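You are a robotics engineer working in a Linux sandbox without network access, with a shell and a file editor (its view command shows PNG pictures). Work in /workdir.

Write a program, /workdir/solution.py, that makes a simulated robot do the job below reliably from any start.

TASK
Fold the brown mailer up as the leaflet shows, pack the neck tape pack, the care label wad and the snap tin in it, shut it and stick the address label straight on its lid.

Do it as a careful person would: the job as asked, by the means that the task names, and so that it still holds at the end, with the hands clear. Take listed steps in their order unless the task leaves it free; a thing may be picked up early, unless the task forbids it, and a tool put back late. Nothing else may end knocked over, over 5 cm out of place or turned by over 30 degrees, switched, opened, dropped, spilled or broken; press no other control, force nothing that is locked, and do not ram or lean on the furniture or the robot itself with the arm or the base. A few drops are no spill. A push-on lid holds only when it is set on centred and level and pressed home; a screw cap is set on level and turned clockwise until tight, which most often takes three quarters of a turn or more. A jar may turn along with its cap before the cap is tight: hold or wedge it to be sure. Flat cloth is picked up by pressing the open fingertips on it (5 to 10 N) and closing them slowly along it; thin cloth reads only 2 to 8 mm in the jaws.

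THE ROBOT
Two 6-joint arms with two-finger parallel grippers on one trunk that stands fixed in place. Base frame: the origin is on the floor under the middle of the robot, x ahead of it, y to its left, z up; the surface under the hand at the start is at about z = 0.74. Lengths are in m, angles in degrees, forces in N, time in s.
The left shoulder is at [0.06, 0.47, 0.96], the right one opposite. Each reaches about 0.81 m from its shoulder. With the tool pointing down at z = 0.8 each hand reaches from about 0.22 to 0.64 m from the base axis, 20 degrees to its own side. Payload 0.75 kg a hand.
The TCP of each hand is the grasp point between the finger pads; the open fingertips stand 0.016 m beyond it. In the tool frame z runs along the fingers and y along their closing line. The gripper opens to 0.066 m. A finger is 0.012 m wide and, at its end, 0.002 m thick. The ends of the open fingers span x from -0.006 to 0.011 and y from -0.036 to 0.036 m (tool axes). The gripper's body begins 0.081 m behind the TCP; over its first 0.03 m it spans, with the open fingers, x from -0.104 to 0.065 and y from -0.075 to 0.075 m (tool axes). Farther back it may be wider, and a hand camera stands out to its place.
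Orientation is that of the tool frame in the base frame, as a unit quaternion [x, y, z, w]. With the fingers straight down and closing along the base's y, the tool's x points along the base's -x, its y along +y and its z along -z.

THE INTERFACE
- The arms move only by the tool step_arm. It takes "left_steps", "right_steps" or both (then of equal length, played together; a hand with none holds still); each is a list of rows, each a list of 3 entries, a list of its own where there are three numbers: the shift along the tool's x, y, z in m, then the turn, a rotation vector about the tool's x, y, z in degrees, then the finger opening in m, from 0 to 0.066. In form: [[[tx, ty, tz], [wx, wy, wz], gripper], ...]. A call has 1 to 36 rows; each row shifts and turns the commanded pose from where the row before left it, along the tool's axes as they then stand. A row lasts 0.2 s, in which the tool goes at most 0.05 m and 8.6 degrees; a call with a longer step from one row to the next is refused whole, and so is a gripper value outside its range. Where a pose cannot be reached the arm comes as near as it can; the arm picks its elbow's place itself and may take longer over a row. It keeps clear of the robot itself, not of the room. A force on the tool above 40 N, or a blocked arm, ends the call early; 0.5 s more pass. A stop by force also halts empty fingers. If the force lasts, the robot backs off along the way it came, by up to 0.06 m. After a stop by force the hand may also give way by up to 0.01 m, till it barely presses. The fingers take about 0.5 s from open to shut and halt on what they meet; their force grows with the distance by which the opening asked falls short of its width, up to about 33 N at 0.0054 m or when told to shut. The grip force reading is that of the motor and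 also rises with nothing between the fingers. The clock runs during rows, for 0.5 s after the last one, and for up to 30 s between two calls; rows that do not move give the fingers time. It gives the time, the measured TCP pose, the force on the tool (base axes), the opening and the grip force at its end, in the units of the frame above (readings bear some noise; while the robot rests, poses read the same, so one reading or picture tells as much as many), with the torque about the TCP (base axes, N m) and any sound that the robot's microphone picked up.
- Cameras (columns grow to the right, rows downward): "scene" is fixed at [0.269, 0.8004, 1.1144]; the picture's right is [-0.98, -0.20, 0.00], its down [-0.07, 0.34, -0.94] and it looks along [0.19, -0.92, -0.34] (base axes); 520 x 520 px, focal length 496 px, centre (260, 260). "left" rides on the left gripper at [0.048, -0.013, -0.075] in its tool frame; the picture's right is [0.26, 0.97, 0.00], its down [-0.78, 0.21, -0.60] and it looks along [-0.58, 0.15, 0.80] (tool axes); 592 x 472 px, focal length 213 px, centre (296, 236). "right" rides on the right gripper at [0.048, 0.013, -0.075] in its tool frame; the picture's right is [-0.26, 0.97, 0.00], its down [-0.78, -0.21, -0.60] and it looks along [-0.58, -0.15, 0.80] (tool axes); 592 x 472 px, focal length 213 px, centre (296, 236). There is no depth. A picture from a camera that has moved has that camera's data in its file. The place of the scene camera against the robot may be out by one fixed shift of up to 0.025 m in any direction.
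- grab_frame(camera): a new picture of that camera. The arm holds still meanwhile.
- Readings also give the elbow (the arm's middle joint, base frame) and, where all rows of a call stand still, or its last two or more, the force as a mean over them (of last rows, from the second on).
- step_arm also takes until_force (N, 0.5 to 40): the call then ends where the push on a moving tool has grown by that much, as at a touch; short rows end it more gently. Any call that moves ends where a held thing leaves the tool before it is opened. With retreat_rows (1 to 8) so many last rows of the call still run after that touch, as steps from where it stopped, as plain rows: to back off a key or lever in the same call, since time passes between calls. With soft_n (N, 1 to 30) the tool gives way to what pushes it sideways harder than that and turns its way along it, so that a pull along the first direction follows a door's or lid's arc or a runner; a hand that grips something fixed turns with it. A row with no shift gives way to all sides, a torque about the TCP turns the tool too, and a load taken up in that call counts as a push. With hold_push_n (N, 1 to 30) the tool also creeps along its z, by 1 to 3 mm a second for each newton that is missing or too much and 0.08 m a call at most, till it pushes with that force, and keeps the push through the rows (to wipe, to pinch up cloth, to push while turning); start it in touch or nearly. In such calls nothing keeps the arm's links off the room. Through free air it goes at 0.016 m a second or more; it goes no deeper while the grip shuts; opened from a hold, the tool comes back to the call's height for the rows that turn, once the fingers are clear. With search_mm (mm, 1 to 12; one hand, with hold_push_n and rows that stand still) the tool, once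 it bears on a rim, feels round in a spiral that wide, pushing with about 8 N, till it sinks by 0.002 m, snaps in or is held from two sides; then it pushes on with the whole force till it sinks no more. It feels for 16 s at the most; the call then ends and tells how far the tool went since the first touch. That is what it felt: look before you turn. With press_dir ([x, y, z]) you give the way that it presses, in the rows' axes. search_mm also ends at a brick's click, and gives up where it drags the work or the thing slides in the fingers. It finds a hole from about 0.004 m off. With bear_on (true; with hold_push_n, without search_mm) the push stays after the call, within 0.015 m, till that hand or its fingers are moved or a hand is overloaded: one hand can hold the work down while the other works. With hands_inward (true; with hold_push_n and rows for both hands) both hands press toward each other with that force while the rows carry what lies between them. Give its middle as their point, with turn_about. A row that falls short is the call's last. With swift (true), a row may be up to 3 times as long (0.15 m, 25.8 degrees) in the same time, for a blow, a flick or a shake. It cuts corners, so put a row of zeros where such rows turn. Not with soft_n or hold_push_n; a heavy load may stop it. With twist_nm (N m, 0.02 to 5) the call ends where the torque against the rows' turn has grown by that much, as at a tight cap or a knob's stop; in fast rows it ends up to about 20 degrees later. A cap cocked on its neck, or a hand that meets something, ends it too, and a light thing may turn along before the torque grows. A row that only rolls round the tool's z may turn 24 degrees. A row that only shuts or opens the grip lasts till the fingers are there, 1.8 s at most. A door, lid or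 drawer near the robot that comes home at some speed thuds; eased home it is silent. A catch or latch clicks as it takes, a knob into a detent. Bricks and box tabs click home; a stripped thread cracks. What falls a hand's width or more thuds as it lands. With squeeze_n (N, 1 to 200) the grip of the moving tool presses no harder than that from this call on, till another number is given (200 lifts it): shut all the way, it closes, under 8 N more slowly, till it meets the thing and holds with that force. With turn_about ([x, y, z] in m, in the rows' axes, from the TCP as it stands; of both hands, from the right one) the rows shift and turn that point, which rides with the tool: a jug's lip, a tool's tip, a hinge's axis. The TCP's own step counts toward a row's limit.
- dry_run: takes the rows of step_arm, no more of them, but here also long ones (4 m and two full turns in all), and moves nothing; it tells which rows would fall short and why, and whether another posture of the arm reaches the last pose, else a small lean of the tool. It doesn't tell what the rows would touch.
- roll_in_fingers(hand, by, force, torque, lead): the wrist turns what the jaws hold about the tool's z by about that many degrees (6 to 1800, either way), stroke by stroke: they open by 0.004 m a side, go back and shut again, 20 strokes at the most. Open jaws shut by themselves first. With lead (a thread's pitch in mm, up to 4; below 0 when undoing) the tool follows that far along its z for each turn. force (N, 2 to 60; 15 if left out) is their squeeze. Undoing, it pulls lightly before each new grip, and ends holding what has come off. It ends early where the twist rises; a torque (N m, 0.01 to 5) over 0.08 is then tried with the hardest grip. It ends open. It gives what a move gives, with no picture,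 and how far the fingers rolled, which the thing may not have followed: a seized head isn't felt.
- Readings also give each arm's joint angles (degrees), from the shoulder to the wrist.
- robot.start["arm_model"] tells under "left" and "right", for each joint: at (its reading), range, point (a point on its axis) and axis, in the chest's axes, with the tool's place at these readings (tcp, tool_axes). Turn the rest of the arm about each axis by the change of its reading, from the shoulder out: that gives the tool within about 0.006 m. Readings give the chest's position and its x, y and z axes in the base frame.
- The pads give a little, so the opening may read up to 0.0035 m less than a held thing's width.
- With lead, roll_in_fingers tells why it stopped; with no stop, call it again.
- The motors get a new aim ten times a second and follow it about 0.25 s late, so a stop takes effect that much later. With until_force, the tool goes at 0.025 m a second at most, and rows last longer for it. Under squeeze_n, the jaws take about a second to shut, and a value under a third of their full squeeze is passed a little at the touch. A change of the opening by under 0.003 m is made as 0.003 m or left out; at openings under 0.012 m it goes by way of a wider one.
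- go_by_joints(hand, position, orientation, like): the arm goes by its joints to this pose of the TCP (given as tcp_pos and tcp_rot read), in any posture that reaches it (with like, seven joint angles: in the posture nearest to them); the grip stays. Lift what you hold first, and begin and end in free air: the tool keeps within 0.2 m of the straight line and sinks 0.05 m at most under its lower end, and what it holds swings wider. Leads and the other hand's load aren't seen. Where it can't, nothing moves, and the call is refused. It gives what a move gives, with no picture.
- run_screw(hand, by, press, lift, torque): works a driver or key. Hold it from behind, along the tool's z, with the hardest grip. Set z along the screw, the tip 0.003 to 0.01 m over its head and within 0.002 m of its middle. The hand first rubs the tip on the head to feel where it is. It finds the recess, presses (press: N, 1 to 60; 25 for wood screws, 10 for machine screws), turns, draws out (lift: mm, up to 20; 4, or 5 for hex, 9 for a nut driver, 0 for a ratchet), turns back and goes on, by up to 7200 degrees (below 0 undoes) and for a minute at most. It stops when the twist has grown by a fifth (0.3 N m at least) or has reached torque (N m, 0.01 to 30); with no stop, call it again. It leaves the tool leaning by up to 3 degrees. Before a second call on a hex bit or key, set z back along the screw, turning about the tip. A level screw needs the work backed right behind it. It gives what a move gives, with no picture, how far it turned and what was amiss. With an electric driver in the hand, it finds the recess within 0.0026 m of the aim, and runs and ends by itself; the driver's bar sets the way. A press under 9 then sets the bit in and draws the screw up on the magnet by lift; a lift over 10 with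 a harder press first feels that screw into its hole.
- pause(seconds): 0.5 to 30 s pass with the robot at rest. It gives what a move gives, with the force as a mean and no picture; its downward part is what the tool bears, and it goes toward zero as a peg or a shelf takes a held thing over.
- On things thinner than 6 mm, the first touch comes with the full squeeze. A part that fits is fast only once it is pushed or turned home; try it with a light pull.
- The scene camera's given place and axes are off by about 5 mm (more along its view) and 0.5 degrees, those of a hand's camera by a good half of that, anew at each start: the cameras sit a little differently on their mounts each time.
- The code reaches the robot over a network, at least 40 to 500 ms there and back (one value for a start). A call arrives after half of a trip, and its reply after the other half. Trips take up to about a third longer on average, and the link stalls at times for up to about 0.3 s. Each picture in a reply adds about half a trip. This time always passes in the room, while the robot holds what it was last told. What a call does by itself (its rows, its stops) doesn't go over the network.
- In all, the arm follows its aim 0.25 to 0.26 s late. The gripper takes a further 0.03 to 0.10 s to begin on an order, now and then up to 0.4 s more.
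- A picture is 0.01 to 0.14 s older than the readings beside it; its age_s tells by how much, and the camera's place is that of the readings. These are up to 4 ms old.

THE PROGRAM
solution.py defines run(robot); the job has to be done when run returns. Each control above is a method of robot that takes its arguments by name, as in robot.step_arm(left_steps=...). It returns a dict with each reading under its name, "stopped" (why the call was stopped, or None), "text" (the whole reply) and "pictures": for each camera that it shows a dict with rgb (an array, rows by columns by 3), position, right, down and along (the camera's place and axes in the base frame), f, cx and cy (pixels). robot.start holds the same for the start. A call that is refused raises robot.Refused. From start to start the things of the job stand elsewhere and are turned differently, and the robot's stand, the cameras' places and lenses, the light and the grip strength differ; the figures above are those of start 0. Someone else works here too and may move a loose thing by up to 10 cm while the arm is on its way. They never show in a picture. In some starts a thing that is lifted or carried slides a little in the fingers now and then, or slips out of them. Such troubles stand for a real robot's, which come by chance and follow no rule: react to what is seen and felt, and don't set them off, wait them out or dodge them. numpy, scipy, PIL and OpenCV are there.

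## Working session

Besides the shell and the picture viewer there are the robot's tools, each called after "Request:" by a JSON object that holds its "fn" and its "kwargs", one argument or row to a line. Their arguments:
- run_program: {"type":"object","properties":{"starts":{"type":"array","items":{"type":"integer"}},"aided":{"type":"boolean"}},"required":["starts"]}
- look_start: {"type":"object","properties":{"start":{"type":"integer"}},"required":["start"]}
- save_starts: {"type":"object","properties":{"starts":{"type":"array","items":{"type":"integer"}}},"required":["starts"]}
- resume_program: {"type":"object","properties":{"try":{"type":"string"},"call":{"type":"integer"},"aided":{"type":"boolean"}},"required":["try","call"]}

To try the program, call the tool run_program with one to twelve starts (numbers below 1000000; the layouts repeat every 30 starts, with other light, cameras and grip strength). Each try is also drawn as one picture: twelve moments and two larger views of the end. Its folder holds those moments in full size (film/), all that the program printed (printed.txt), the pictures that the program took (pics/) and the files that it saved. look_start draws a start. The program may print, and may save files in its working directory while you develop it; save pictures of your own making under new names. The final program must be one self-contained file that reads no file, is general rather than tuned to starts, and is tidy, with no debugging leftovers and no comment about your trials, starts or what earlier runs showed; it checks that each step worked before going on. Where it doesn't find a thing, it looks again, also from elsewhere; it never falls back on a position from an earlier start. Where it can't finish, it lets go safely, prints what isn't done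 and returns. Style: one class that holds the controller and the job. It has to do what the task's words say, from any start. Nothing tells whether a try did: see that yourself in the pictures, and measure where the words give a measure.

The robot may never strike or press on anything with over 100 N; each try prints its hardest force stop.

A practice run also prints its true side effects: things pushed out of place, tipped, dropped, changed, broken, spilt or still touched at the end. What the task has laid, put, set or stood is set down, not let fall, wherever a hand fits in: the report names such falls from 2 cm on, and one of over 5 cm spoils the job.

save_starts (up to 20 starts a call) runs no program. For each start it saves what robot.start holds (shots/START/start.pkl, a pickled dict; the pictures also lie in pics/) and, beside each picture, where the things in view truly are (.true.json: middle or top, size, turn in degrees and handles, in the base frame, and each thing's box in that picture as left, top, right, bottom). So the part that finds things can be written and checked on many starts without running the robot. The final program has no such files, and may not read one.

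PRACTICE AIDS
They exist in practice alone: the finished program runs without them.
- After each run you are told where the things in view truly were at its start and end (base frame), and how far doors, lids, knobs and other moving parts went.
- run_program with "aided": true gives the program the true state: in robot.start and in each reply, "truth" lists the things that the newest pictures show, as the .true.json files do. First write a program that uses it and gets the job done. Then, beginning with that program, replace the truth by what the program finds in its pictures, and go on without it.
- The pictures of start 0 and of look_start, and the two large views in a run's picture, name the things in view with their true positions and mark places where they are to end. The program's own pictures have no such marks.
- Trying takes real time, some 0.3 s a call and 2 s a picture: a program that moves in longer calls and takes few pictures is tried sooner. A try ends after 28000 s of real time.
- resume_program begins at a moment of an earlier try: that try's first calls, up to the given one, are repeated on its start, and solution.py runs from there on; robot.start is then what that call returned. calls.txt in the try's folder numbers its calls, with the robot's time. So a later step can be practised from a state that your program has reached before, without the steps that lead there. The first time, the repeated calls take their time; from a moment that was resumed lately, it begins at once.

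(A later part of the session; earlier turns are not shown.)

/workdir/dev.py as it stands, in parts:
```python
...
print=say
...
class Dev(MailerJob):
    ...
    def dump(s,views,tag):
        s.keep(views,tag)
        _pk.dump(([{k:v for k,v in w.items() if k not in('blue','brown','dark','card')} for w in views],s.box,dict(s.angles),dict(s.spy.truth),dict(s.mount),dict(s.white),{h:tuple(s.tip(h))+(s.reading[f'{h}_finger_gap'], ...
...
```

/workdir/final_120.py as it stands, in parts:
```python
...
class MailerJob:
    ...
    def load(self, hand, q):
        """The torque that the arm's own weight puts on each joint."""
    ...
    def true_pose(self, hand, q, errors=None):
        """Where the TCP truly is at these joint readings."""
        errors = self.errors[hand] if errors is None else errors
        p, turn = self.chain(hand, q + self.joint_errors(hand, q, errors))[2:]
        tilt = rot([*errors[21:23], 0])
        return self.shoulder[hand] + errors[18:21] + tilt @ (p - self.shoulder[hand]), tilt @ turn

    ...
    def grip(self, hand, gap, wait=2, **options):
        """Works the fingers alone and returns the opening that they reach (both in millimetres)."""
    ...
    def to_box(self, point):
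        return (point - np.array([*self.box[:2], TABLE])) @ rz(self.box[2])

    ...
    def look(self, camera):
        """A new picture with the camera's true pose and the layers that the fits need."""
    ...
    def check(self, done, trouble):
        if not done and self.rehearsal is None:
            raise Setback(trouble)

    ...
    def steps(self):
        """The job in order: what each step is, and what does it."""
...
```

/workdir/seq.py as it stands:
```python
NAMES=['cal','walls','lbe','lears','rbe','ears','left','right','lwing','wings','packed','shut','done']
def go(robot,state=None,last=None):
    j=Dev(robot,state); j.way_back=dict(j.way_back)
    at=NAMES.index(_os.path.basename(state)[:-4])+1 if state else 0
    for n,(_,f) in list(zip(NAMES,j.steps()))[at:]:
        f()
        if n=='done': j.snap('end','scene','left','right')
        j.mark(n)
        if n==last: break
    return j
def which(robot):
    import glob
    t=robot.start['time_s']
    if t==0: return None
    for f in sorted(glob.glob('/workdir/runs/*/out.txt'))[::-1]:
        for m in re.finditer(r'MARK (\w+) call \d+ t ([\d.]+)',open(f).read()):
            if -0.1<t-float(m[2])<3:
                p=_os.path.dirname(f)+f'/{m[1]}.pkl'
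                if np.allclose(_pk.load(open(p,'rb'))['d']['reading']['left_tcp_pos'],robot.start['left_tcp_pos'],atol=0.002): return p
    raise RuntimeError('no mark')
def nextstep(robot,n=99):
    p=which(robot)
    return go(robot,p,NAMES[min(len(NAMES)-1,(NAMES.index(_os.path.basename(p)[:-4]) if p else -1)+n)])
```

```bash
cd /workdir; cat e72.py; cat go.sh; cat dev.py | head -120; ls runs/121_start137 runs/121_start137/pics | head -80; cat runs/121_start137/out.txt | cut -c1-260
```

```text
def _nosnap(s,tag,*cams):
    if s.rehearsal is None: say(f'[{s.spy.n}]',tag,' '.join(f"{h[0]}{s.to_box(s.tip(h)[0])*1000} F{np.round(s.force(h)).astype(int)}" for h in HANDS if s.tip(h)[0][2]<0.96))
Dev.snap=_nosnap
#!/bin/bash
# go.sh [n [extra.py]] : builds solution.py that goes on for n steps from wherever it is resumed
cd /workdir; (cat seq.py $2; echo "def run(robot): nextstep(robot,${1:-99})") > e_go.py; ./mk.sh e_go.py

import pickle as _pk, time as _time, os as _os
np.set_printoptions(linewidth=220, suppress=True, precision=1)
class Spy:
    strict=False
    def __init__(s, robot):
        s.r=robot; s.start=robot.start; s.Refused=robot.Refused; s.n=0; s.truth={}; s.last=robot.start; s.note(robot.start); s.pics=0; s.job=None
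    def note(s, r):
        for t in r.get('truth') or []: s.truth[t['name'].replace('brown mailer ','')]=dict(t,n=s.n)
    def __getattr__(s, name):
        f=getattr(s.r,name)
        def g(**k):
            r=f(**k); s.n+=1; s.note(r); s.last=r
            if s.job is not None and name!='grab_frame': s.job.trace(r,name,k)
            if r.get('stopped'):
                say('  STOP',s.n,name,r['stopped'][:110])
                if s.strict and 'left the tool' not in r['stopped']: raise SystemExit
            for line in r['text'].split('\n'):
                if not line.startswith(('time_s','left_','right_','chest','left joints','right joints','taken','stopped','stops so far')): say('  text',s.n,line[:160])
            return r
        return g
_trace=open('trace.txt','w')
_out=open('out.txt','w')
def say(*a):
    import builtins; builtins.print(*a,file=_out,flush=True)
print=say
SHORT={'front wall':'F','back wall':'B','lid':'L','tuck flap':'T','left front ear':'lfe','left back ear':'lbe','right front ear':'rfe','right back ear':'rbe','left outer wall':'lo','left wall top':'lt','left inner wall':'li','right outer wall':'ro','right wall top':'rt','right inner wall':'ri','left lid wing':'lw','right lid wing':'rw'}
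LONG={'front wall':'front','back wall':'back','lid':'lid','tuck flap':'tuck','left outer wall':'left outer','left wall top':'left top','left inner wall':'left inner','right outer wall':'right outer','right wall top':'right top','right inner wall':'right inner','left lid wing':'left wing','right lid wing':'right wing'}
class Dev(MailerJob):
    quiet=[k for k in SHORT if False]
    def __init__(s, robot, state=None):
        s.spy=Spy(robot); s.k=0; s.spy.job=s
        if state is not None: s.clicks=0; s.adrift=set(); s.way_back={}; s.rehearsal=None
        if state is None: super().__init__(s.spy)
        else:
            d=_pk.load(open(state,'rb')); s.__dict__.update({k:Aim(*v[1:]) if isinstance(v,tuple) and isinstance(v[0],str) and v[0]=='Aim' else v for k,v in d['d'].items()}); s.aim={h:Aim(*a) for h,a in s.aim.items()}; s.spy.n=d['n']; s.spy.truth=d['truth']; s.robot=s.spy; s.prepare_model(); s.map_room() if 'places' in d['d'] else s.truth_obstacles()
    def mark(s, name):
        d={k:v for k,v in s.__dict__.items() if k not in('robot','spy','cover','edge','face','distances','k')}
        d['aim']={h:tuple(a) for h,a in s.aim.items()}
        d={k:('Aim',)+tuple(v) if isinstance(v,Aim) else v for k,v in d.items()}
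        d['reading']={k:v for k,v in s.reading.items() if k!='pictures'}
        _pk.dump(dict(d=d,n=s.spy.n,truth=s.spy.truth),open(f'{name}.pkl','wb')); say('MARK',name,'call',s.spy.n,'t',s.reading['time_s'])
    def tell(s, tag=''):
        T=s.spy.truth; m=T.get('brown mailer'); o=''
        if m: o+=f"box {m['centre']} {m['yaw']+90:.0f} t{m['tilt']} "
        o+=' '.join(f"{SHORT[k]}={t['now']:.0f}"+('' if t['n']==s.spy.n else '?') for k,t in sorted(T.items(),key=lambda kv:list(SHORT).index(kv[0]) if kv[0] in SHORT else 0) if k in SHORT and abs(t["now"])>0.7 and k not in s.quiet)
        say(f'[{s.spy.n}]',tag,o,'|',' '.join(f"{h[0]}{s.to_box(s.tip(h)[0])*1000} F{np.round(s.force(h)).astype(int)}" for h in HANDS if s.tip(h)[0][2]<0.96))
    def snap(s, tag, *cams):
        if s.rehearsal is not None: return
        n0=s.spy.n; vs=[s.look(c) for c in cams or ('scene',)]; s.keep(vs,tag)
        for t in s.spy.truth.values():
            if t['n']>n0: t['n']=s.spy.n
        s.tell(tag); return vs
    def true_angles(s):
        for k,t in s.spy.truth.items():
            if k in SHORT: s.angles[LONG.get(k,k)]=t['now']
    def force(s,h): return np.array(s.reading[f'{h}_wrist_force'])
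    def say(s,*a):
        if s.rehearsal is None: say('   ',*a)
    def seen(s,views,names=(),share=0):
        s.keep(views,'see'); n0=s.spy.n-len(views)
        for t in s.spy.truth.values():
            if t['n']>n0: t['n']=s.spy.n
        s.tell('see'); say('      fit',round(share,2),s.box*(1000,1000,1),{k:round(float(s.angles[k]),1) for k in names or ()})
        _pk.dump(([{k:v for k,v in w.items() if k not in('blue','brown','dark','card')} for w in views],s.box,dict(s.angles),dict(s.spy.truth)),open(f'view{s.spy.n}.pkl','wb'))
    def keep(s,views,tag):
        for v in views:
            s.k+=1; im=v['rgb'] if v['camera']=='scene' else v['rgb'][::-1,::-1]
            im=np.ascontiguousarray(im[...,::-1]); cv2.putText(im,f'{s.k} {tag} {s.spy.n}',(6,18),0,0.6,(0,255,255),2); cv2.imwrite(f's{s.k:03d}.png',im)
    def truth_obstacles(s,T=None):
        T=T or s.spy.truth; s.places={}; s.white=getattr(s,'white',{})
        for n,k in (('label','address label'),('board','snap tin'))+tuple((n,n) for n in BERTHS):
            if k in T: s.places[n]=np.array([*T[k]['centre'][:2],T[k]['yaw']])
        s.map_room()
    def found(s,views,name,place,share):
        s.keep(views,name[:5]); t=s.spy.truth.get({'label':'address label','board':'trim board'}.get(name,name))
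        say(f'[{s.spy.n}] find',name,s.shares[:2],place*(1000,1000,1),'err',t and np.r_[1000*(place[:2]-t['centre'][:2]),wrap(place[2]-t['yaw'],180)],t and (t['centre'][2],t['tilt'],s.spy.n-t['n']))
        _pk.dump(([{k:v for k,v in w.items() if k not in('blue','brown','dark','card')} for w in views],s.box,dict(s.angles),dict(s.spy.truth),dict(s.mount),dict(s.white),dict(s.places)),open(f'find{s.spy.n}.pkl','wb'))
    def dump(s,views,tag):
        s.keep(views,tag)
        _pk.dump(([{k:v for k,v in w.items() if k not in('blue','brown','dark','card')} for w in views],s.box,dict(s.angles),dict(s.spy.truth),dict(s.mount),dict(s.white),{h:tuple(s.tip(h))+(s.reading[f'{h}_finger_gap'],) for h in HANDS}),open(f'{tag}{s.spy.n}.pkl','wb'))
    def trace(s,r,name,k):
        import traceback
        s.reading=r; fn=[f.name for f in traceback.extract_stack() if f.name not in('g','send','move','play','play_both','trace','run','go','<lambda>','perform','<module>','reach')][-2:]
        o=f"{s.spy.n} t{r['time_s']:.0f} {'>'.join(fn)} "
        for h in HANDS:
            if f'{h}_steps' in k or k.get('hand')==h or name=='pause':
                p,t=s.tip(h); o+=f"{h[0]}x{len(k.get(h+'_steps',()))} {1000*s.to_box(p)} F{np.round(s.force(h)).astype(int)} g{1000*r[h+'_finger_gap']:.1f} "
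        _trace.write(o+(r['stopped'] or '')[:200]+'\n'); _trace.flush()
runs/121_start137:
cal.pkl
calls.txt
film
film.png
find42.pkl
find44.pkl
out.txt
pics
printed.txt
s001.png
s002.png
s003.png
s004.png
s005.png
s006.png
s007.png
s008.png
s009.png
s010.png
s011.png
s012.png
s013.png
s014.png
s015.png
s016.png
s017.png
s018.png
s019.png
s020.png
s021.png
s022.png
s023.png
solution.py
trace.txt
view101.pkl
view121.pkl
view129.pkl
view134.pkl
view136.pkl
view149.pkl
view169.pkl
view48.pkl
view63.pkl
view78.pkl
view84.pkl
view91.pkl
view93.pkl
walls.pkl

runs/121_start137/pics:
000_left.json
000_left.png
000_right.json
000_right.png
000_scene.json
000_scene.png
001_left.json
001_left.png
002_right.json
002_right.png
007_left.json
007_left.png
008_right.json
008_right.png
012_left.json
012_left.png
015_left.json
015_left.png
017_left.json
017_left.png
020_left.json
020_left.png
022_left.json
022_left.png
025_left.json
025_left.png
028_left.json
028_left.png
033_right.json
    calibrated 14 [1.3 1.3 1.3 1.3 1.  1.2 0.8 1.1 1.5 2.3 1.3 1.1 2.4 1. ] [345.5 125.2  18.7]
[42] find board [1.0, 1.0] [362.3 432.4  13.2] err [-4.7 -2.6 -0.8] (0.744, 0, 0)
[42] find neck tape pack [1.0, 1.0] [349.1 500.2  10.4] err [-1.9 -0.8 -0.6] (0.756, 0, 0)
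[42] find care label wad [1.0, 0.74] [379.6 364.1  16.9] err [-3.4 -2.9 -1.1] (0.757, 0, 0)
[42] find snap tin [1.0, 1.0] [367.  429.  -10.3] err [ -4.   -4.  -24.3] (0.757, 0, 0)
[44] find label [1.0, 0.64] [ 356.3 -217.5  110.9] err [-7.7 -3.5 -2.1] (0.816, 0, 0)
[48] see box [0.351, 0.128, 0.741] 19 t0  | l[-19.4 188.8 169.6] F[ 6 -3 -1] r[ -21.4 -196.2  170.6] F[-6 -5  2]
      fit 0.95 [344.7 128.1  19. ] {}
MARK cal call 48 t 104.5
    shift [344.7 128.1  19. ] [310.  80.   0.] bow [ 0.  0. 10.]
[63] see box [0.323, 0.08, 0.742] 2 t0  | l[-20.9 194.3 170. ] F[ 5 -3 -2] r[ -31.8 -185.8  169.1] F[ 5  6 -2]
      fit 1.06 [316.2  77.    1.9] {}
    shift [316.2  77.    1.9] [310.  80.   0.] bow [ 0. 10. -5.]
[78] see box [0.319, 0.082, 0.742] 1 t0  | l[-20.2 190.6 170.9] F[ 6 -3 -2] r[ -25.8 -188.8  170.7] F[ 6  6 -2]
      fit 1.03 [312.9  78.7   1. ] {}
    STAGE 'raise_walls') [312.9  78.7   1. ] ('card', 4)
[84] see box [0.319, 0.082, 0.742] 1 t0  | l[182.  123.7  48.3] F[-8  5  3] r[164.2 -31.6   8.9] F[ 7  8 15]
      fit 0.96 [313.1  79.2   0.8] {}
[91] see box [0.32, 0.082, 0.742] 1 t0 lw=6 | l[180.3 106.9  67.6] F[10 -6 -3] r[164.9 -31.9   8.7] F[ 3  1 17]
      fit 0.94 [313.5  79.8  -0.1] {'left wing': 5.6}
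[93] see box [0.32, 0.082, 0.742] 1 t0 lw=6 | l[181.2 125.5  48.8] F[ 1 -2  3] r[163.9 -31.4   8.7] F[ 2  1 17]
      fit 0.89 [314.   79.4   0. ] {}
[101] see box [0.321, 0.083, 0.742] 0 t0 lw=28 | l[181.7 103.8  69.6] F[ 8 -6 -3] r[164.2 -31.7   8.3] F[ 1  0 17]
      fit 0.92 [314.8  80.6  -0.7] {'left wing': 27.7}
    pinch lid's wing 2.2
[115] up l[ 46.7 103.2 123.6] F[ 9 -4 -8] r[-31.6 -25.3   6. ] F[ 1  2 16]
    pinch lid 2.0
[121] see box [0.319, 0.084, 0.741] 1 t0 B=61 L=2 lw=6 | l[108.6  63.  103.5] F[ 4 -1  0] r[-32.3 -24.    6. ] F[ 1  1 15]
      fit 0.87 [315.   80.    0.6] {'back': 62.8}
[125] 138 l[-16.4  64.6  91.3] F[ 0 -3 13] r[ -19.3 -189.6  170.5] F[ 5  5 -3]
[129] see box [0.326, 0.086, 0.849] 1 t21 B=59 L=-1 lfe=1? lw=7 | l[147.2  66.  158.1] F[-8  2  1] r[-133.3  -52.   194. ] F[ 0 -8  1]
      fit 0 [317.4  79.8   1.1] {'floor': 20.5, 'back': 57.7, 'lift': 86.2}
    pinch front wall 2.3
[134] see box [0.327, 0.085, 0.745] 2 t4 F=90 B=64 L=-3 lfe=1? lw=6 | l[116.3  62.9 100.7] F[11 -2 -4] r[-23.1 -39.2  46.7] F[ 1  4 -3]
      fit 0.69 [319.4  82.    1.4] {'front': 92.8}
[136] see box [0.333, 0.085, 0.742] 2 t0 F=133 B=64 L=-6 lfe=1? lw=6 | l[109.4  63.6 103.1] F[ 8 -1 -3] r[ -4.4 -39.2  31.6] F[ 4 13  1]
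      fit 0.7 [327.9  80.9   1.8] {'front': 133.9}
    crease 9.0 140.29497374309022 [-12.   -8.5  14.8]
    crease 10.5 143.71984688953404 [-12.2  -9.7  16.4]
    crease 12.0 146.29062035931145 [-13.4 -11.4  19.4]
    crease 13.5 148.5418302665062 [-11.1  -4.3  21.3]
    crease 15.0 149.67302238755667 [-11.1  -3.3  23. ]
    crease 16.5 151.38777731151367 [-9.7 -0.2 22.6]
    crease 18.0 155.44050660512454 [-4.6  8.4 20.5]
[145] front deep l[110.3  64.3 105.7] F[ 5  0 -2] r[  8.9 -37.5  23.8] F[-5  0  2]
[149] see box [0.327, 0.085, 0.745] 1 t2 F=93? B=60 L=-4 lfe=1? rfe=-31 lw=7 | l[109.9  57.  106. ] F[ 1 -2 -1] r[ -14.2 -198.1  167.8] F[ 5  6 -2]
      fit 0.75 [325.   88.1   0.8] {'front': 88.0, 'back': 61.7}
    slip 0.4816806618013203
    crease 9.0 141.76883504587815 [-0.5 -0.5 19.4]
    crease 10.5 144.67584364601777 [ 0.  -1.2 20.3]
    crease 12.0 147.57878123001785 [ 0.1 -1.4 22. ]
    crease 13.5 149.97688885310808 [-2.9  0.2 27.7]
    crease 15.0 153.4915504772113 [-1.6 -3.7 26.3]
    crease 16.5 161.05311204731547 [-0.1 -7.9 20.6]
    crease 18.0 162.71121258721007 [-3.1 -4.3 26.9]
    crease 19.5 163.83115207256898 [-3.2 -3.8 33.1]
[162] back deep l[-24.4  65.1  67.8] F[-5  4 28] r[ -20.  -191.1  172.5] F[ 2  2 -2]
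[169] see box [0.328, 0.095, 0.741] 1 t0 F=92? B=89? L=-31? lfe=-31 lbe=-45? rfe=-31 lw=16 | l[-18.6 188.7 168. ] F[ 8 -1 -1] r[ -15.4 -194.9  173.1] F[ 0  1 -2]
      fit 0.9 [321.9  91.4   0.4] {'front': 92.8, 'back': 89.1, 'lid': -31.4, 'left front ear': -30.9, 'left back ear': -45.1, 'right front ear': -31.0, 'right back ear': -47.2}
MARK walls call 169 t 397.3
```

```bash
cd /workdir; ls runs/120_start137/pics/*.png | xargs -n1 basename | tr '\n' ' '; echo; ls runs/120_start148/pics/*.png | xargs -n1 basename| tr '\n' ' '; cat mont.py; cat seq.py; grep -n grab runs/120_start137/calls.txt | tr '\n' ';' | sed 's/ s grab_frame//g'; echo;  grep -n grab runs/120_start148/calls.txt | tr '\n' ';' | sed 's/ s grab_frame//g'
```

```text
000_left.png 000_right.png 000_scene.png 001_left.png 002_right.png 007_left.png 008_right.png 012_left.png 015_left.png 017_left.png 020_left.png 022_left.png 025_left.png 028_left.png 033_right.png 035_right.png 038_right.png 040_right.png 043_right.png 046_right.png 049_right.png 055_left.png 058_right.png 062_left.png 063_right.png 082_left.png 083_right.png 101_left.png 102_right.png 109_left.png 120_left.png 122_left.png 130_left.png 153_right.png 162_left.png 163_right.png 176_left.png 177_right.png 193_left.png 194_right.png 204_right.png 212_left.png 213_right.png 227_left.png 228_right.png 237_right.png 245_left.png 246_right.png 259_left.png 260_right.png 270_right.png 278_left.png 279_right.png 
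000_left.png 000_right.png 000_scene.png 001_left.png 002_right.png 006_left.png 008_right.png 012_left.png 014_left.png 017_left.png 019_left.png 022_left.png 024_left.png 027_left.png 032_right.png 034_right.png 037_right.png 039_right.png 042_right.png 044_right.png 048_right.png 053_left.png 055_right.png 059_left.png 060_right.png 078_left.png 079_right.png 097_left.png 098_right.png 105_left.png 113_left.png 116_left.png 123_left.png 125_left.png 133_left.png 156_right.png 166_left.png 167_right.png 173_right.png 175_right.png 186_right.png 211_left.png 212_right.png 220_left.png 221_right.png 236_left.png 237_right.png 256_left.png 257_right.png 272_left.png 273_right.png 276_left.png 277_right.png 292_left.png 293_right.png 296_left.png 297_right.png 308_right.png 316_left.png 317_right.png 330_left.png 331_right.png 346_left.png 347_right.png 356_right.png 364_left.png 365_right.png 378_left.png 379_right.png 393_left.png 394_right.png import sys
from PIL import Image, ImageDraw
def mont(files,out,cols=3,scale=1.0,rot=True,crop=None):
    ims=[]
    for f in files:
        im=Image.open(f).convert('RGB')
        if rot and 'scene' not in f and 'film' not in f and 'dbg' not in f: im=im.rotate(180)
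        if crop: im=im.crop(crop)
        if scale!=1: im=im.resize((int(im.width*scale),int(im.height*scale)),Image.LANCZOS)
        if rot: ImageDraw.Draw(im).text((4,4),f.split('/')[-1],fill=(255,255,0))
        ims.append(im)
    w=max(i.width for i in ims); h=max(i.height for i in ims)
    rows=(len(ims)+cols-1)//cols
    M=Image.new('RGB',(w*cols,h*rows))
    for i,im in enumerate(ims): M.paste(im,((i%cols)*w,(i//cols)*h))
    M.save(out)
if __name__=='__main__':
    mont(sys.argv[4:],sys.argv[1],int(sys.argv[2]),float(sys.argv[3]))
NAMES=['cal','walls','lbe','lears','rbe','ears','left','right','lwing','wings','packed','shut','done']
def go(robot,state=None,last=None):
    j=Dev(robot,state); j.way_back=dict(j.way_back)
    at=NAMES.index(_os.path.basename(state)[:-4])+1 if state else 0
    for n,(_,f) in list(zip(NAMES,j.steps()))[at:]:
        f()
        if n=='done': j.snap('end','scene','left','right')
        j.mark(n)
        if n==last: break
    return j
def which(robot):
    import glob
    t=robot.start['time_s']
    if t==0: return None
    for f in sorted(glob.glob('/workdir/runs/*/out.txt'))[::-1]:
        for m in re.finditer(r'MARK (\w+) call \d+ t ([\d.]+)',open(f).read()):
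            if -0.1<t-float(m[2])<3:
                p=_os.path.dirname(f)+f'/{m[1]}.pkl'
                if np.allclose(_pk.load(open(p,'rb'))['d']['reading']['left_tcp_pos'],robot.start['left_tcp_pos'],atol=0.002): return p
    raise RuntimeError('no mark')
def nextstep(robot,n=99):
    p=which(robot)
    return go(robot,p,NAMES[min(len(NAMES)-1,(NAMES.index(_os.path.basename(p)[:-4]) if p else -1)+n)])
1:1 0.8;2:2 1.6;6:6 8.0;7:7 8.7;10:10 15.0;12:12 18.4;14:14 22.1;16:16 25.6;18:18 29.7;20:20 38.2;22:22 43.3;26:26 52.6;28:28 55.5;30:30 59.2;32:32 62.6;34:34 66.6;36:36 72.2;38:38 77.5;42:42 89.1;44:44 94.3;47:47 105.2;48:48 105.9;62:62 145.2;63:63 145.9;77:77 180.7;78:78 181.4;84:84 195.9;93:93 213.0;95:95 215.3;102:102 229.8;122:122 276.1;129:129 298.7;130:130 299.4;142:142 329.4;143:143 330.1;157:157 364.1;158:158 364.8;167:167 385.9;174:174 409.3;175:175 410.1;187:187 438.3;188:188 439.0;197:197 460.6;204:204 483.1;205:205 483.9;217:217 512.5;218:218 513.3;227:227 535.2;234:234 557.8;235:235 558.6;
1:1 0.7;2:2 0.9;6:6 5.1;7:7 5.3;10:10 11.6;12:12 14.0;14:14 17.1;16:16 19.9;18:18 23.0;20:20 27.8;22:22 32.3;26:26 39.9;28:28 42.5;30:30 45.4;32:32 48.4;34:34 51.8;36:36 56.8;38:38 64.0;42:42 74.4;44:44 78.7;47:47 87.2;48:48 87.5;62:62 118.9;63:63 119.2;77:77 153.6;78:78 153.9;84:84 166.4;91:91 178.9;93:93 180.7;99:99 192.3;101:101 193.9;108:108 206.7;128:128 245.8;136:136 268.4;137:137 268.7;143:143 279.1;145:145 281.1;154:154 303.9;177:177 354.8;178:178 355.0;185:185 362.2;186:186 362.4;200:200 391.4;201:201 391.7;218:218 426.4;219:219 426.7;233:233 457.0;234:234 457.2;237:237 461.7;238:238 461.9;252:252 491.7;253:253 492.0;256:256 496.5;257:257 496.7;267:267 518.2;274:274 538.9;275:275 539.2;287:287 564.9;288:288 565.1;302:302 594.4;303:303 594.6;312:312 614.8;319:319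 634.3;320:320 634.6;332:332 662.7;333:333 663.0;347:347 692.9;348:348 693.1;
```

```bash
cd /workdir; P=runs/120_start137/pics; python mont.py dbg/a.png 3 0.8 $P/153_right.png $P/162_left.png $P/163_right.png $P/204_right.png $P/212_left.png $P/213_right.png $P/237_right.png $P/245_left.png $P/246_right.png; Q=runs/121_start137/pics; ls $Q | tail -30 | tr '\n' ' '; cat runs/120_start137/printed.txt
```

```text
083_right.json 083_right.png 101_left.json 101_left.png 102_right.json 102_right.png 109_left.json 109_left.png 117_left.json 117_left.png 119_left.json 119_left.png 129_left.json 129_left.png 152_right.json 152_right.png 160_left.json 160_left.png 161_right.json 161_right.png 167_right.json 167_right.png 169_right.json 169_right.png 184_right.json 184_right.png 205_left.json 205_left.png 206_right.json 206_right.png Stopped: the right hand missed the front wall. Not done: the front and back walls, the left back ear, the left front ear, the right back ear, the right front ear, the left wall, the right wall, the lid's left flaps, the lid's right flaps, packing, shutting the lid, the label.
```

View /workdir/dbg/a.png

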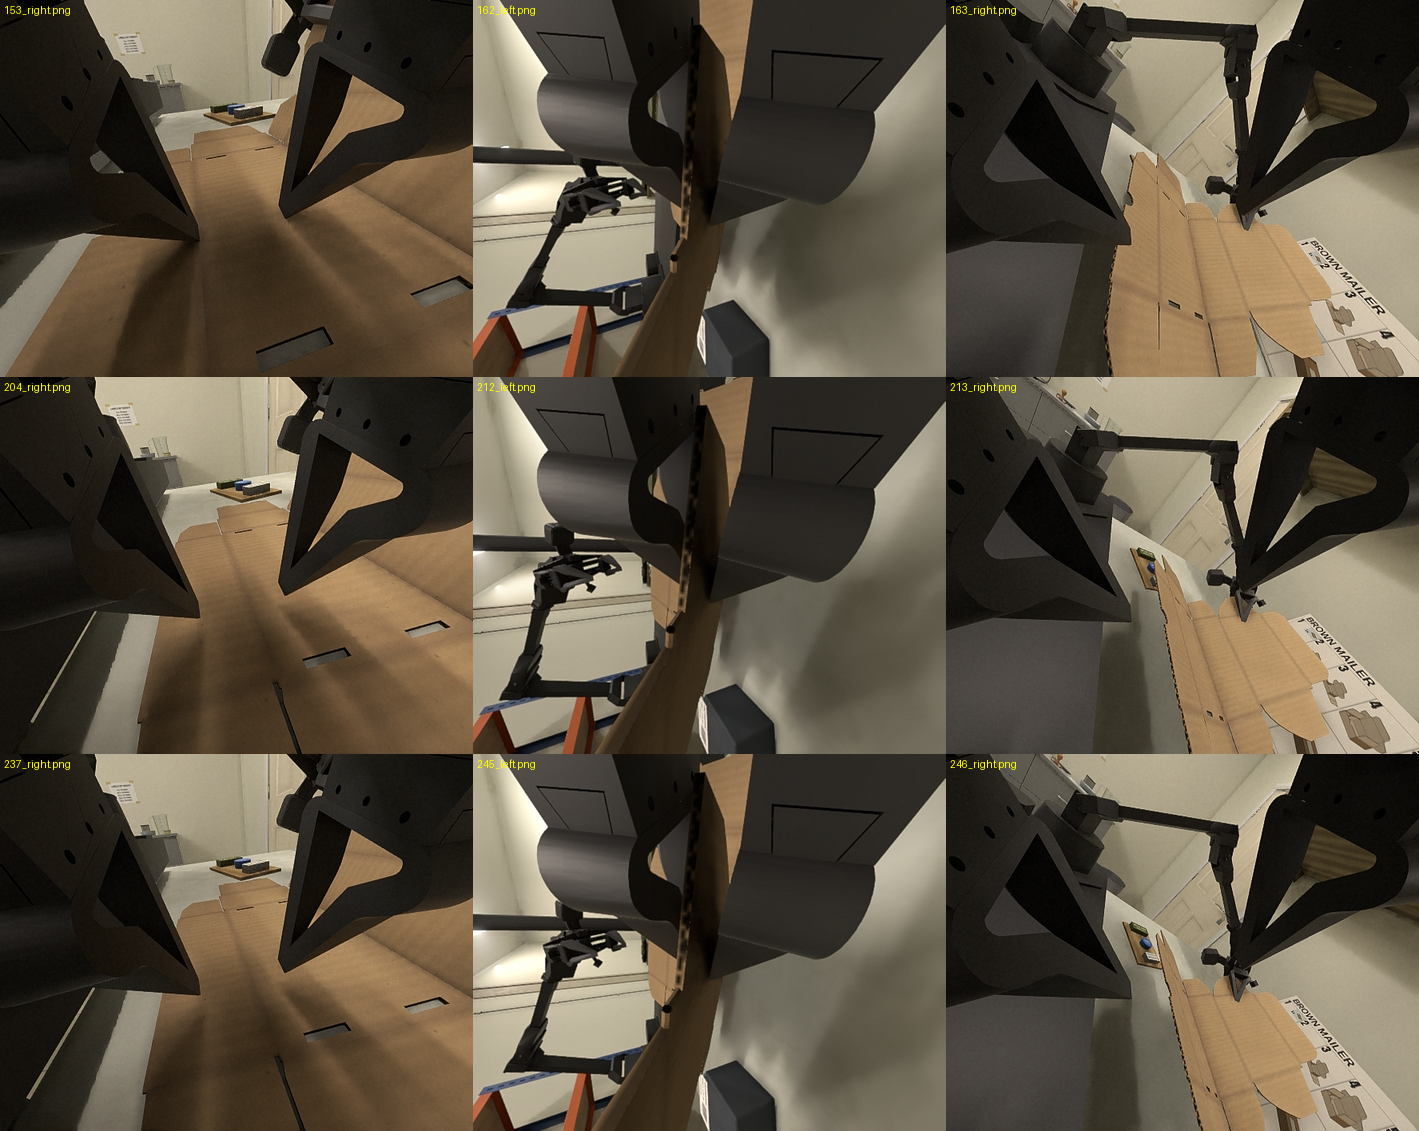

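```bash
cd /workdir; P=runs/120_start148/pics; Q=runs/121_start137/pics; ls runs/121_start148/pics/*.png | tail -12 | tr '\n' ' ';  python mont.py dbg/a.png 3 0.8 $Q/152_right.png $Q/160_left.png $Q/161_right.png $P/156_right.png $P/166_left.png $P/167_right.png $P/173_right.png $P/175_right.png $P/186_right.png $P/211_left.png $P/212_right.png $P/221_right.png; cat runs/120_start148/printed.txt
```

```text
runs/121_start148/pics/097_left.png runs/121_start148/pics/098_right.png runs/121_start148/pics/105_left.png runs/121_start148/pics/112_left.png runs/121_start148/pics/134_right.png runs/121_start148/pics/143_left.png runs/121_start148/pics/144_right.png runs/121_start148/pics/149_right.png runs/121_start148/pics/151_right.png runs/121_start148/pics/165_right.png runs/121_start148/pics/190_left.png runs/121_start148/pics/191_right.png Stopped: the left hand missed the lid. Not done: the front and back walls, the left back ear, the left front ear, the right back ear, the right front ear, the left wall, the right wall, the lid's left flaps, the lid's right flaps, packing, shutting the lid, the label.
```

View /workdir/dbg/a.png

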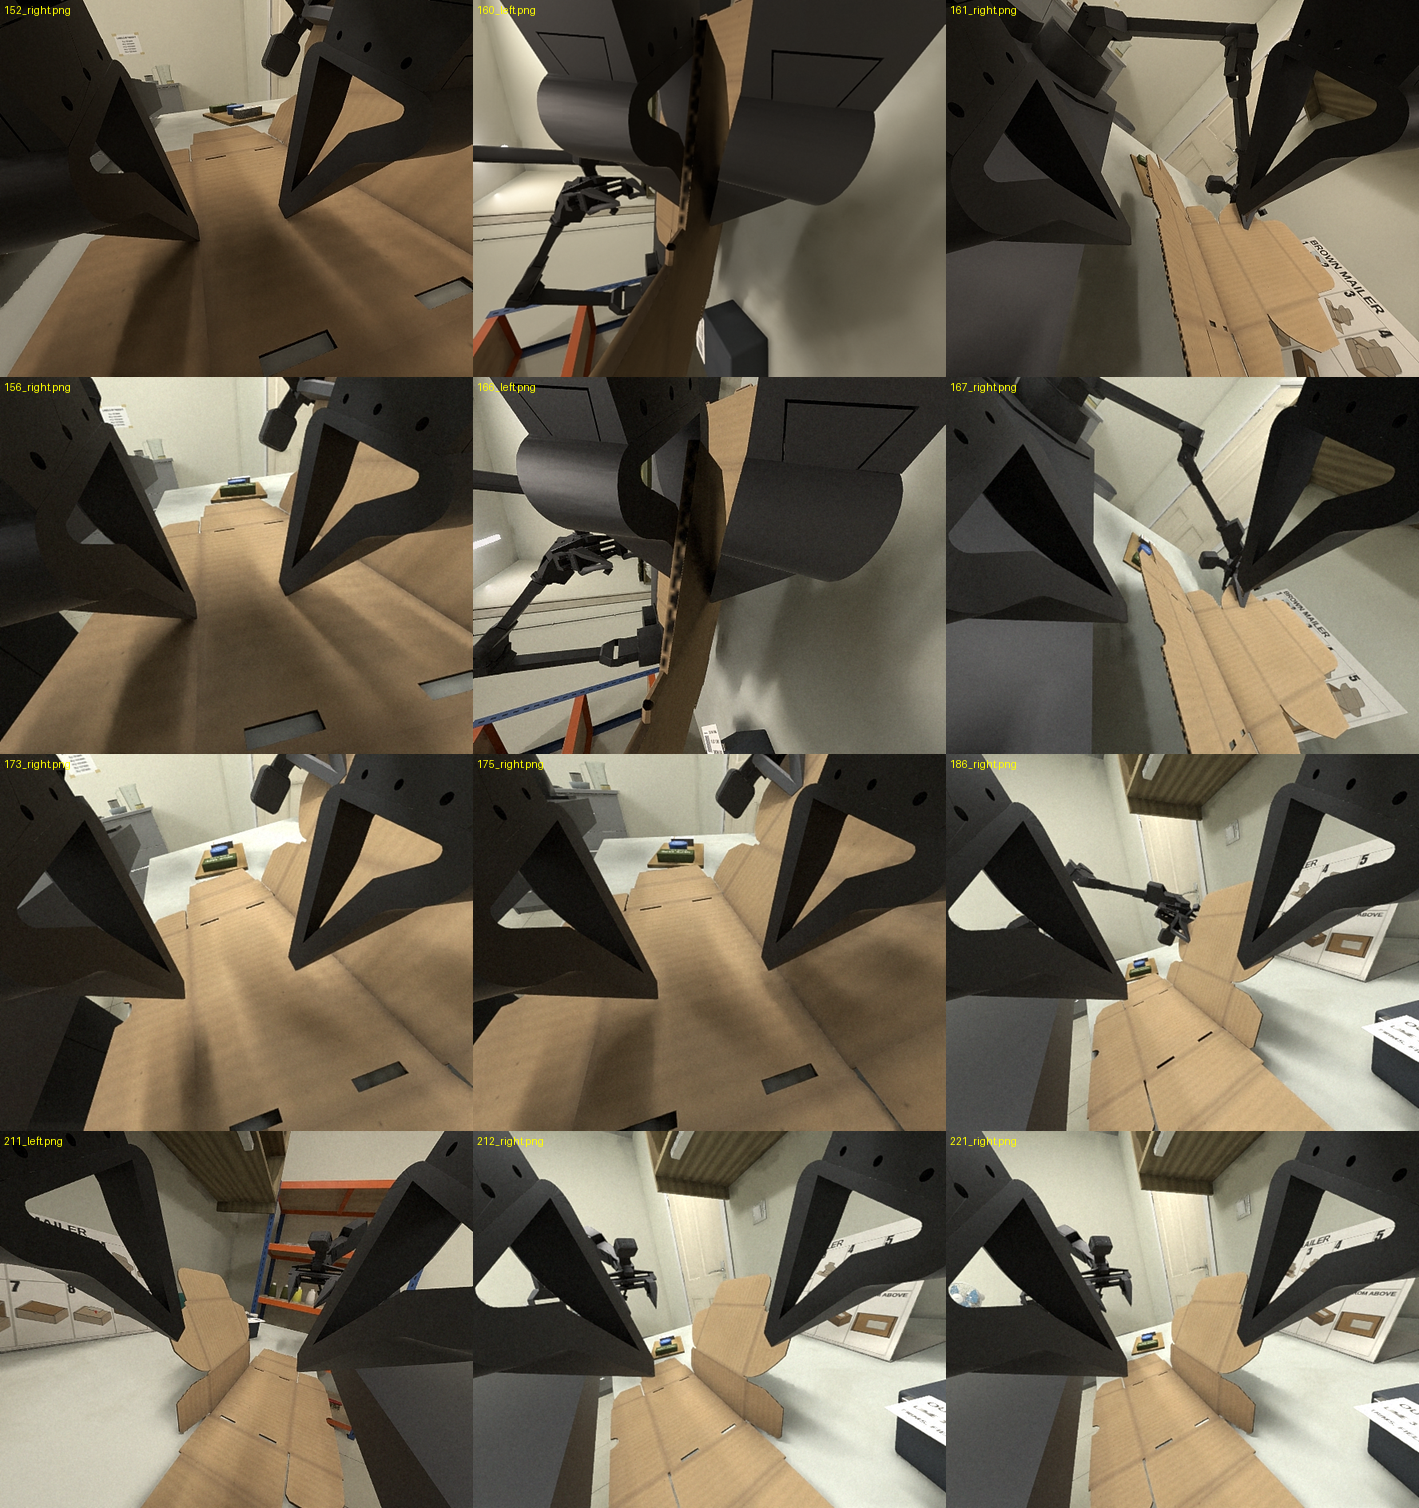

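```bash
cd /workdir; cat mock.py; cat runs/120_start137/pics/163_right.json; echo; sed -n 123,136p runs/120_start137/calls.txt; sed -n 129,147p runs/120_start148/calls.txt; cat src/d_job.py; cat final.sh; cat mk.sh
```

```text
"""runs an experiment's motions without the robot: python3 mock.py eN.py"""
import sys,numpy as np
from off import load
g,_=load()
from scipy.spatial.transform import Rotation
from scipy.spatial import cKDTree
Dev=g['Dev']; Job=g['MailerJob']
SRC=g['SRC'].split('\n')
def where(st):
    st=[f for f in st if f.filename==sys.argv[1] or f.filename=='sol' and f.name not in('play','play_both','reach','travel','move','rows_to')]
    return '>'.join(f.name if f.filename=='sol' else str(f.lineno) for f in st)+(' `'+SRC[st[-1].lineno-1].strip()[:60]+'`' if st[-1].filename=='sol' else '')
class Mock(Dev):
    def __init__(s,robot,state=None):
        class R: start={}; Refused=Exception
        super().__init__(R(),state or '/workdir/runs/010_start5/cal.pkl'); s.robot=s; s.log=[]
    def step_arm(s,**k): return dict(s.reading,stopped=None,left_finger_gap=0.003,right_finger_gap=0.003)
    def pause(s,**k): return s.reading
    def joints(s,h): return s.planned[h]
    def rows_to(s,hand,aims,gently=False):
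        try: out=Job.rows_to(s,hand,aims)
        except g['Setback']:
            for a in aims:
                if s.joints_for(hand,a.p,a.turn) is None: print('  UNREACHABLE',hand,s.to_box(a.p)*1000,s.solve(hand,a.p-0.016*a.turn[:,2],a.turn)); break
            raise
        s.log+=[(hand,a) for a in aims]; return out
    def move(s,paths,**k):
        s.log=[]; Job.move(s,paths,**k)
        if s.rehearsal is not None: return True
        import traceback; ln=where(traceback.extract_stack())
        for h in paths:
            A=[a for hh,a in s.log if hh==h]; H=np.vstack([s.hull(a) for a in A[::2]])
            q=np.array([s.joints_for(h,a.p,a.turn) for a in A[::2]]); R=g['RANGES']
            m=np.c_[np.minimum(q-R[:,0],R[:,1]-q),q[:,2]-25,q[:,4]-8].min(0)
            pl=np.maximum(H[:,0]-0.184,H[:,2]-0.86).min()*1000; ob=s.clearance(H).min()*1000; low=(H[:,2].min()-0.74)*1000
            ot=cKDTree(s.hull(s.aim[g['OTHER'][h]])).query(H)[0].min()*1000
            C=s.card_points(s.angles,s.box); Bd=np.vstack([a.p+g['GRIPPER_BODY']@a.turn.T for a in A[::2]]); dd,ii=cKDTree(C).query(Bd); nm=list(g['PANELS'])[s.face[1][ii[dd.argmin()]]]
            w=[f'{n}={v:.0f}' for n,v,lim in ((f'ease(j{m.argmin()})',m.min(),8),('plinth',pl,8),('obst',ob,15),('low',low,8),('other',ot,25),(nm,dd.min()*1000,15)) if v<lim]
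            if w: print('  line',ln,h,*w)
        return True
    def check(s,*a): pass
    def survey(s): pass
    def dump(s,*a): pass
    def sight_hanging_blank(s): pass
    def look(s,c): return None
    def snap(s,*a): return []
    def tell(s,*a): pass
    def mark(s,*a): pass
    def fit_mailer(s,*a,**k): return 1
    def scan_folds(s,*a,**k): pass
    def seen(s,*a): pass
    def agreement(s,v,angles,box): return -abs(angles.get('floor',0)-24)
g['Dev']=Mock; g['say']=lambda *a:print(*a) if len(a)>1 and a[1] in('STAGE','shift') else None
exec(compile(open(sys.argv[1]).read(),sys.argv[1],'exec'),g)
try: g['run'](None); print('mock ok')
except g['Setback'] as e:
    import traceback; print('FAILED line',where(traceback.extract_tb(e.__traceback__)),e)
{"position": [0.111, -0.0309, 0.9648], "right": [-0.6891, 0.2896, -0.6643], "down": [-0.4304, 0.574, 0.6967], "along": [0.5831, 0.766, -0.2709], "f": 212.8, "cx": 296.0, "cy": 236.0, "age_s": 0.037}
123 277.9 s step_arm
124 279.5 s step_arm
125 282.8 s step_arm
126 287.2 s step_arm
127 291.3 s step_arm
128 298.2 s step_arm
129 298.7 s grab_frame
130 299.4 s grab_frame
131 302.1 s step_arm
132 303.9 s step_arm
133 305.2 s step_arm
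134 306.9 s step_arm
135 309.0 s step_arm
136 311.4 s step_arm
129 247.3 s step_arm
130 248.5 s step_arm
131 251.4 s step_arm
132 255.3 s step_arm
133 259.2 s step_arm
134 267.2 s step_arm
135 268.3 s step_arm
136 268.4 s grab_frame
137 268.7 s grab_frame
138 271.3 s step_arm
139 272.8 s step_arm
140 276.8 s step_arm
141 277.7 s step_arm
142 278.9 s step_arm
143 279.1 s grab_frame
144 280.9 s step_arm
145 281.1 s grab_frame
146 282.9 s step_arm
147 284.7 s step_arm

    def rest_aim(self, hand):
        return Aim(np.array([0.33, SIDE[hand] * 0.36, 0.98]), facing(-SIDE[hand] * 40), OPEN)

    def sight_blank(self, hand):
        """Pictures of the blank in many postures of the arm."""
        side, views = SIDE[hand], []
        for u, v, w, heading, lean, roll in SIGHTINGS:
            aims = [self.placed(pose((u, v, w), facing(-heading, lean + more, roll)), side) for more in range(0, 41, 8)]
            aim = next((aim for aim in aims if self.comfort(hand, aim) > 3), None)
            if aim:
                self.travel(hand, aim, speed=0.18, wait=1)
                views.append(self.look(hand))
        self.move({hand: self.aim[hand]._replace(p=np.r_[self.aim[hand].p[:2], 0.93])}, speed=0.2)
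        self.retire(hand)
        return views

    def survey(self):
        """Finds the blank, and uses its known shape to learn where the hands and cameras truly are."""
        for x, lean in ((0.33, -8), (0.35, 0), (0.31, -12)):
            self.errors = {h: np.zeros(len(ARM_SPREAD)) for h in HANDS}
            views = [self.look(h) for h in HANDS]
            for hand in sorted(HANDS, key=lambda h: -SIDE[h] * self.aim[h].p[1]):
                self.jump(hand, np.array([x, SIDE[hand] * 0.2, 1.0]), facing(-SIDE[hand] * 25, lean))
            self.move({h: self.aim[h]._replace(gap=0.0) for h in HANDS}, wait=2)
            if not self.find_blank(views + [self.look(h) for h in HANDS]):
                continue
            self.move({h: self.rest_aim(h) for h in HANDS}, speed=0.2)
            views = self.sight_blank("left") + self.sight_blank("right")
            for roughly in (True, False):
                sightings = [view for view in views if self.sight_on_blank(view, roughly)]
                misfits = self.calibrate(sightings) if sightings else None
            self.say("calibrated", len(sightings), misfits, self.box * (1000, 1000, 1))  #D
            if min(sum(view["camera"] == h for view in sightings) for h in HANDS) >= 5 and misfits.max() < 5:
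                return
        raise Setback("the flat mailer was not found")

    def seek(self, hand, *names):
        """Finds these things, looking from as many places as it takes. Returns those that it does not find."""
        missing = list(names)
        for x, y, heading in LOOKOUTS:
            aim = Aim(np.array([x, SIDE[hand] * y, 1.0]), facing(SIDE[hand] * heading, 26), OPEN)
            self.travel(hand, aim)
            view = self.look(hand)
            self.white.setdefault(hand, self.table_colour(view))
            for name in list(missing):
                place = self.find([view], name, aim.p + 0.25 * aim.turn[:, 2] - 0.04 * rz(SIDE[hand] * heading)[:, 0], 0.22)
                if place is not None:
                    self.places[name] = place
                    missing.remove(name)
            if not missing:
                break
        self.map_room()
        return missing

    def locate(self, hand, *names):
        missing = self.seek(hand, *names)
        self.check(not missing, f"not found: {', '.join(missing)}")

    def spot(self, hand, name):
        """Looks whether a thing is still about where it was. Returns how far it has gone, or inf."""
        place = self.find([self.look(hand)], name, self.places[name], 0.11)
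        if place is None:
            return np.inf
        before, self.places[name] = self.places[name], place
        turned = 0 if name == "snap tin" else wrap(place[2] - before[2], 180)
        return np.linalg.norm(np.r_[(place - before)[:2], turned / 2000])
#!/bin/bash
# builds the finished program
cd /workdir; python3 - <<'Q'
import glob,re,ast
src=''.join(open(f).read() for f in sorted(glob.glob('src/*.py')))
src=''.join(l for l in src.splitlines(True) if not l.rstrip().endswith('#D'))
src=re.sub(r'\n\n\n(    [#@d])',r'\n\n\1',src)
src=re.sub(r'([^\n])\n(    # -----)',r'\1\n\n\2',src)
src=src.rstrip()+'\n\n\ndef run(robot):\n    MailerJob(robot).work()\n'
tree=ast.parse(src); open('final.py','w').write(src)
names=[n.name for n in ast.walk(tree) if isinstance(n,(ast.FunctionDef,ast.ClassDef))]+[t.id for n in tree.body if isinstance(n,ast.Assign) for x in n.targets for t in ast.walk(x) if isinstance(t,ast.Name)]+[a.asname or a.name for n in tree.body if isinstance(n,(ast.Import,ast.ImportFrom)) for a in n.names]
print('unused:',[n for n in names if len(re.findall(r'\b'+n+r'\b',src))<2])
meths={n.name for c in tree.body if isinstance(c,ast.ClassDef) for n in c.body if isinstance(n,ast.FunctionDef)}
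stored={n.attr for n in ast.walk(tree) if isinstance(n,ast.Attribute) and isinstance(n.ctx,ast.Store)}
print('undefined:',{n.attr for n in ast.walk(tree) if isinstance(n,ast.Attribute) and isinstance(n.value,ast.Name) and n.value.id=='self'}-meths-stored)
print(len(src.splitlines()),'lines, longest',max(map(len,src.splitlines())),'>130:',sum(len(l)>130 for l in src.splitlines()))
Q
python3 -m pyflakes final.py 2>/dev/null
#!/bin/bash
cd /workdir; cat $(LC_ALL=C ls src/*.py) dev.py $1 wrap.py > solution.py; python3 -c "import ast;ast.parse(open('solution.py').read())"
```

```bash
cd /workdir; cat > replay.py <<'Q'
"""replays the pictures of a finished-program try through the program's eyes"""
import sys,glob,json,runpy,pickle,numpy as np,cv2
np.set_printoptions(linewidth=220, suppress=True, precision=1)
def pic(p):
    d=json.load(open(p[:-4]+'.json')); d={k:np.array(v) if isinstance(v,list) else v for k,v in d.items()}
    d['rgb']=cv2.imread(p)[...,::-1].copy(); return d
def make(run,prog,gaps={},start=None):
    g=runpy.run_path(prog); g=g['run'].__globals__ if 0 else g
    files=sorted(f for f in glob.glob(f'runs/{run}/pics/*.png') if not f.split('/')[-1].startswith('000'))
    st=pickle.load(open(f'shots/{start}/start.pkl','rb'))
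    class R:
        start=st; Refused=KeyError; n=0
        def grab_frame(s,camera):
            f=files[s.n]; s.n+=1; s.last=f.split('/')[-1]
            assert camera in f,(camera,f)
            return {'pictures':{camera:pic(f)}}
        def pause(s,seconds): return j.reading
    class J(g['MailerJob']):
        def send(s,rows,**k):
            if s.rehearsal is None: s.reading=dict(s.reading,stopped=None)
        def joints(s,h): return s.planned[h] if h in s.planned else super().joints(h)
        def pin_command(s,hand,p,turn,like):
            s.planned[hand]=like; a,b=s.true_pose(hand,like); s.aim[hand]=g['Aim'](a+0.016*b[:,2],b,s.aim[hand].gap); s.command[hand]=(p,turn)
        def pinch(s,hand,what):
            if s.rehearsal is None:
                s.grip(hand,0); ok=gaps.get(what,[1]); ok=ok.pop(0) if len(ok)>1 else ok[0]
                print('  pinch',what,ok,'tip',s.to_box(s.aim[hand].p)*1000, 'room',np.round(s.aim[hand].p,4).tolist())
                s.check(ok,'missed '+what)
            else: s.grip(hand,0)
        def fit_mailer(s,views,names=(),**k):
            a={n:round(float(s.angles[n]),1) for n in names}
            r=super().fit_mailer(views,names,**k)
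            print(s.robot.last,'fit',round(r,2),s.box*(1000,1000,1),a,'->',{n:round(float(s.angles[n]),1) for n in names},flush=True)
            return r
        def sight_hanging_blank(s):
            n=s.robot.n; views=[s.look(h) for h in('left','right')]; s.robot.n=n
            pickle.dump((views,s.box,dict(s.angles),{h:tuple(a) for h,a in s.aim.items()}),open(f'dbg/hang_{run}_{s.robot.last[:3]}.pkl','wb'))
            super().sight_hanging_blank()
    j=J(R()); return g,j
if __name__=='__main__':
    run=sys.argv[1]; g,j=make(run,'final_120.py',eval(sys.argv[2]),run.split('start')[1])
    for name,step in list(j.steps())[:2]: step()
Q
ls shots | tr '\n' ' '
```

```text
0 1 10 11 12 13 14 15 16 17 18 19 2 20 21 22 23 24 25 26 27 28 29 3 4 5 6 7 8 9 
```

Request:
{"fn": "save_starts", "kwargs": {
  "starts": [137,148]
}}

```text
shots/137: start.pkl, pics/000_scene.true.json, pics/000_right.true.json, pics/000_left.true.json
shots/148: start.pkl, pics/000_scene.true.json, pics/000_right.true.json, pics/000_left.true.json
```

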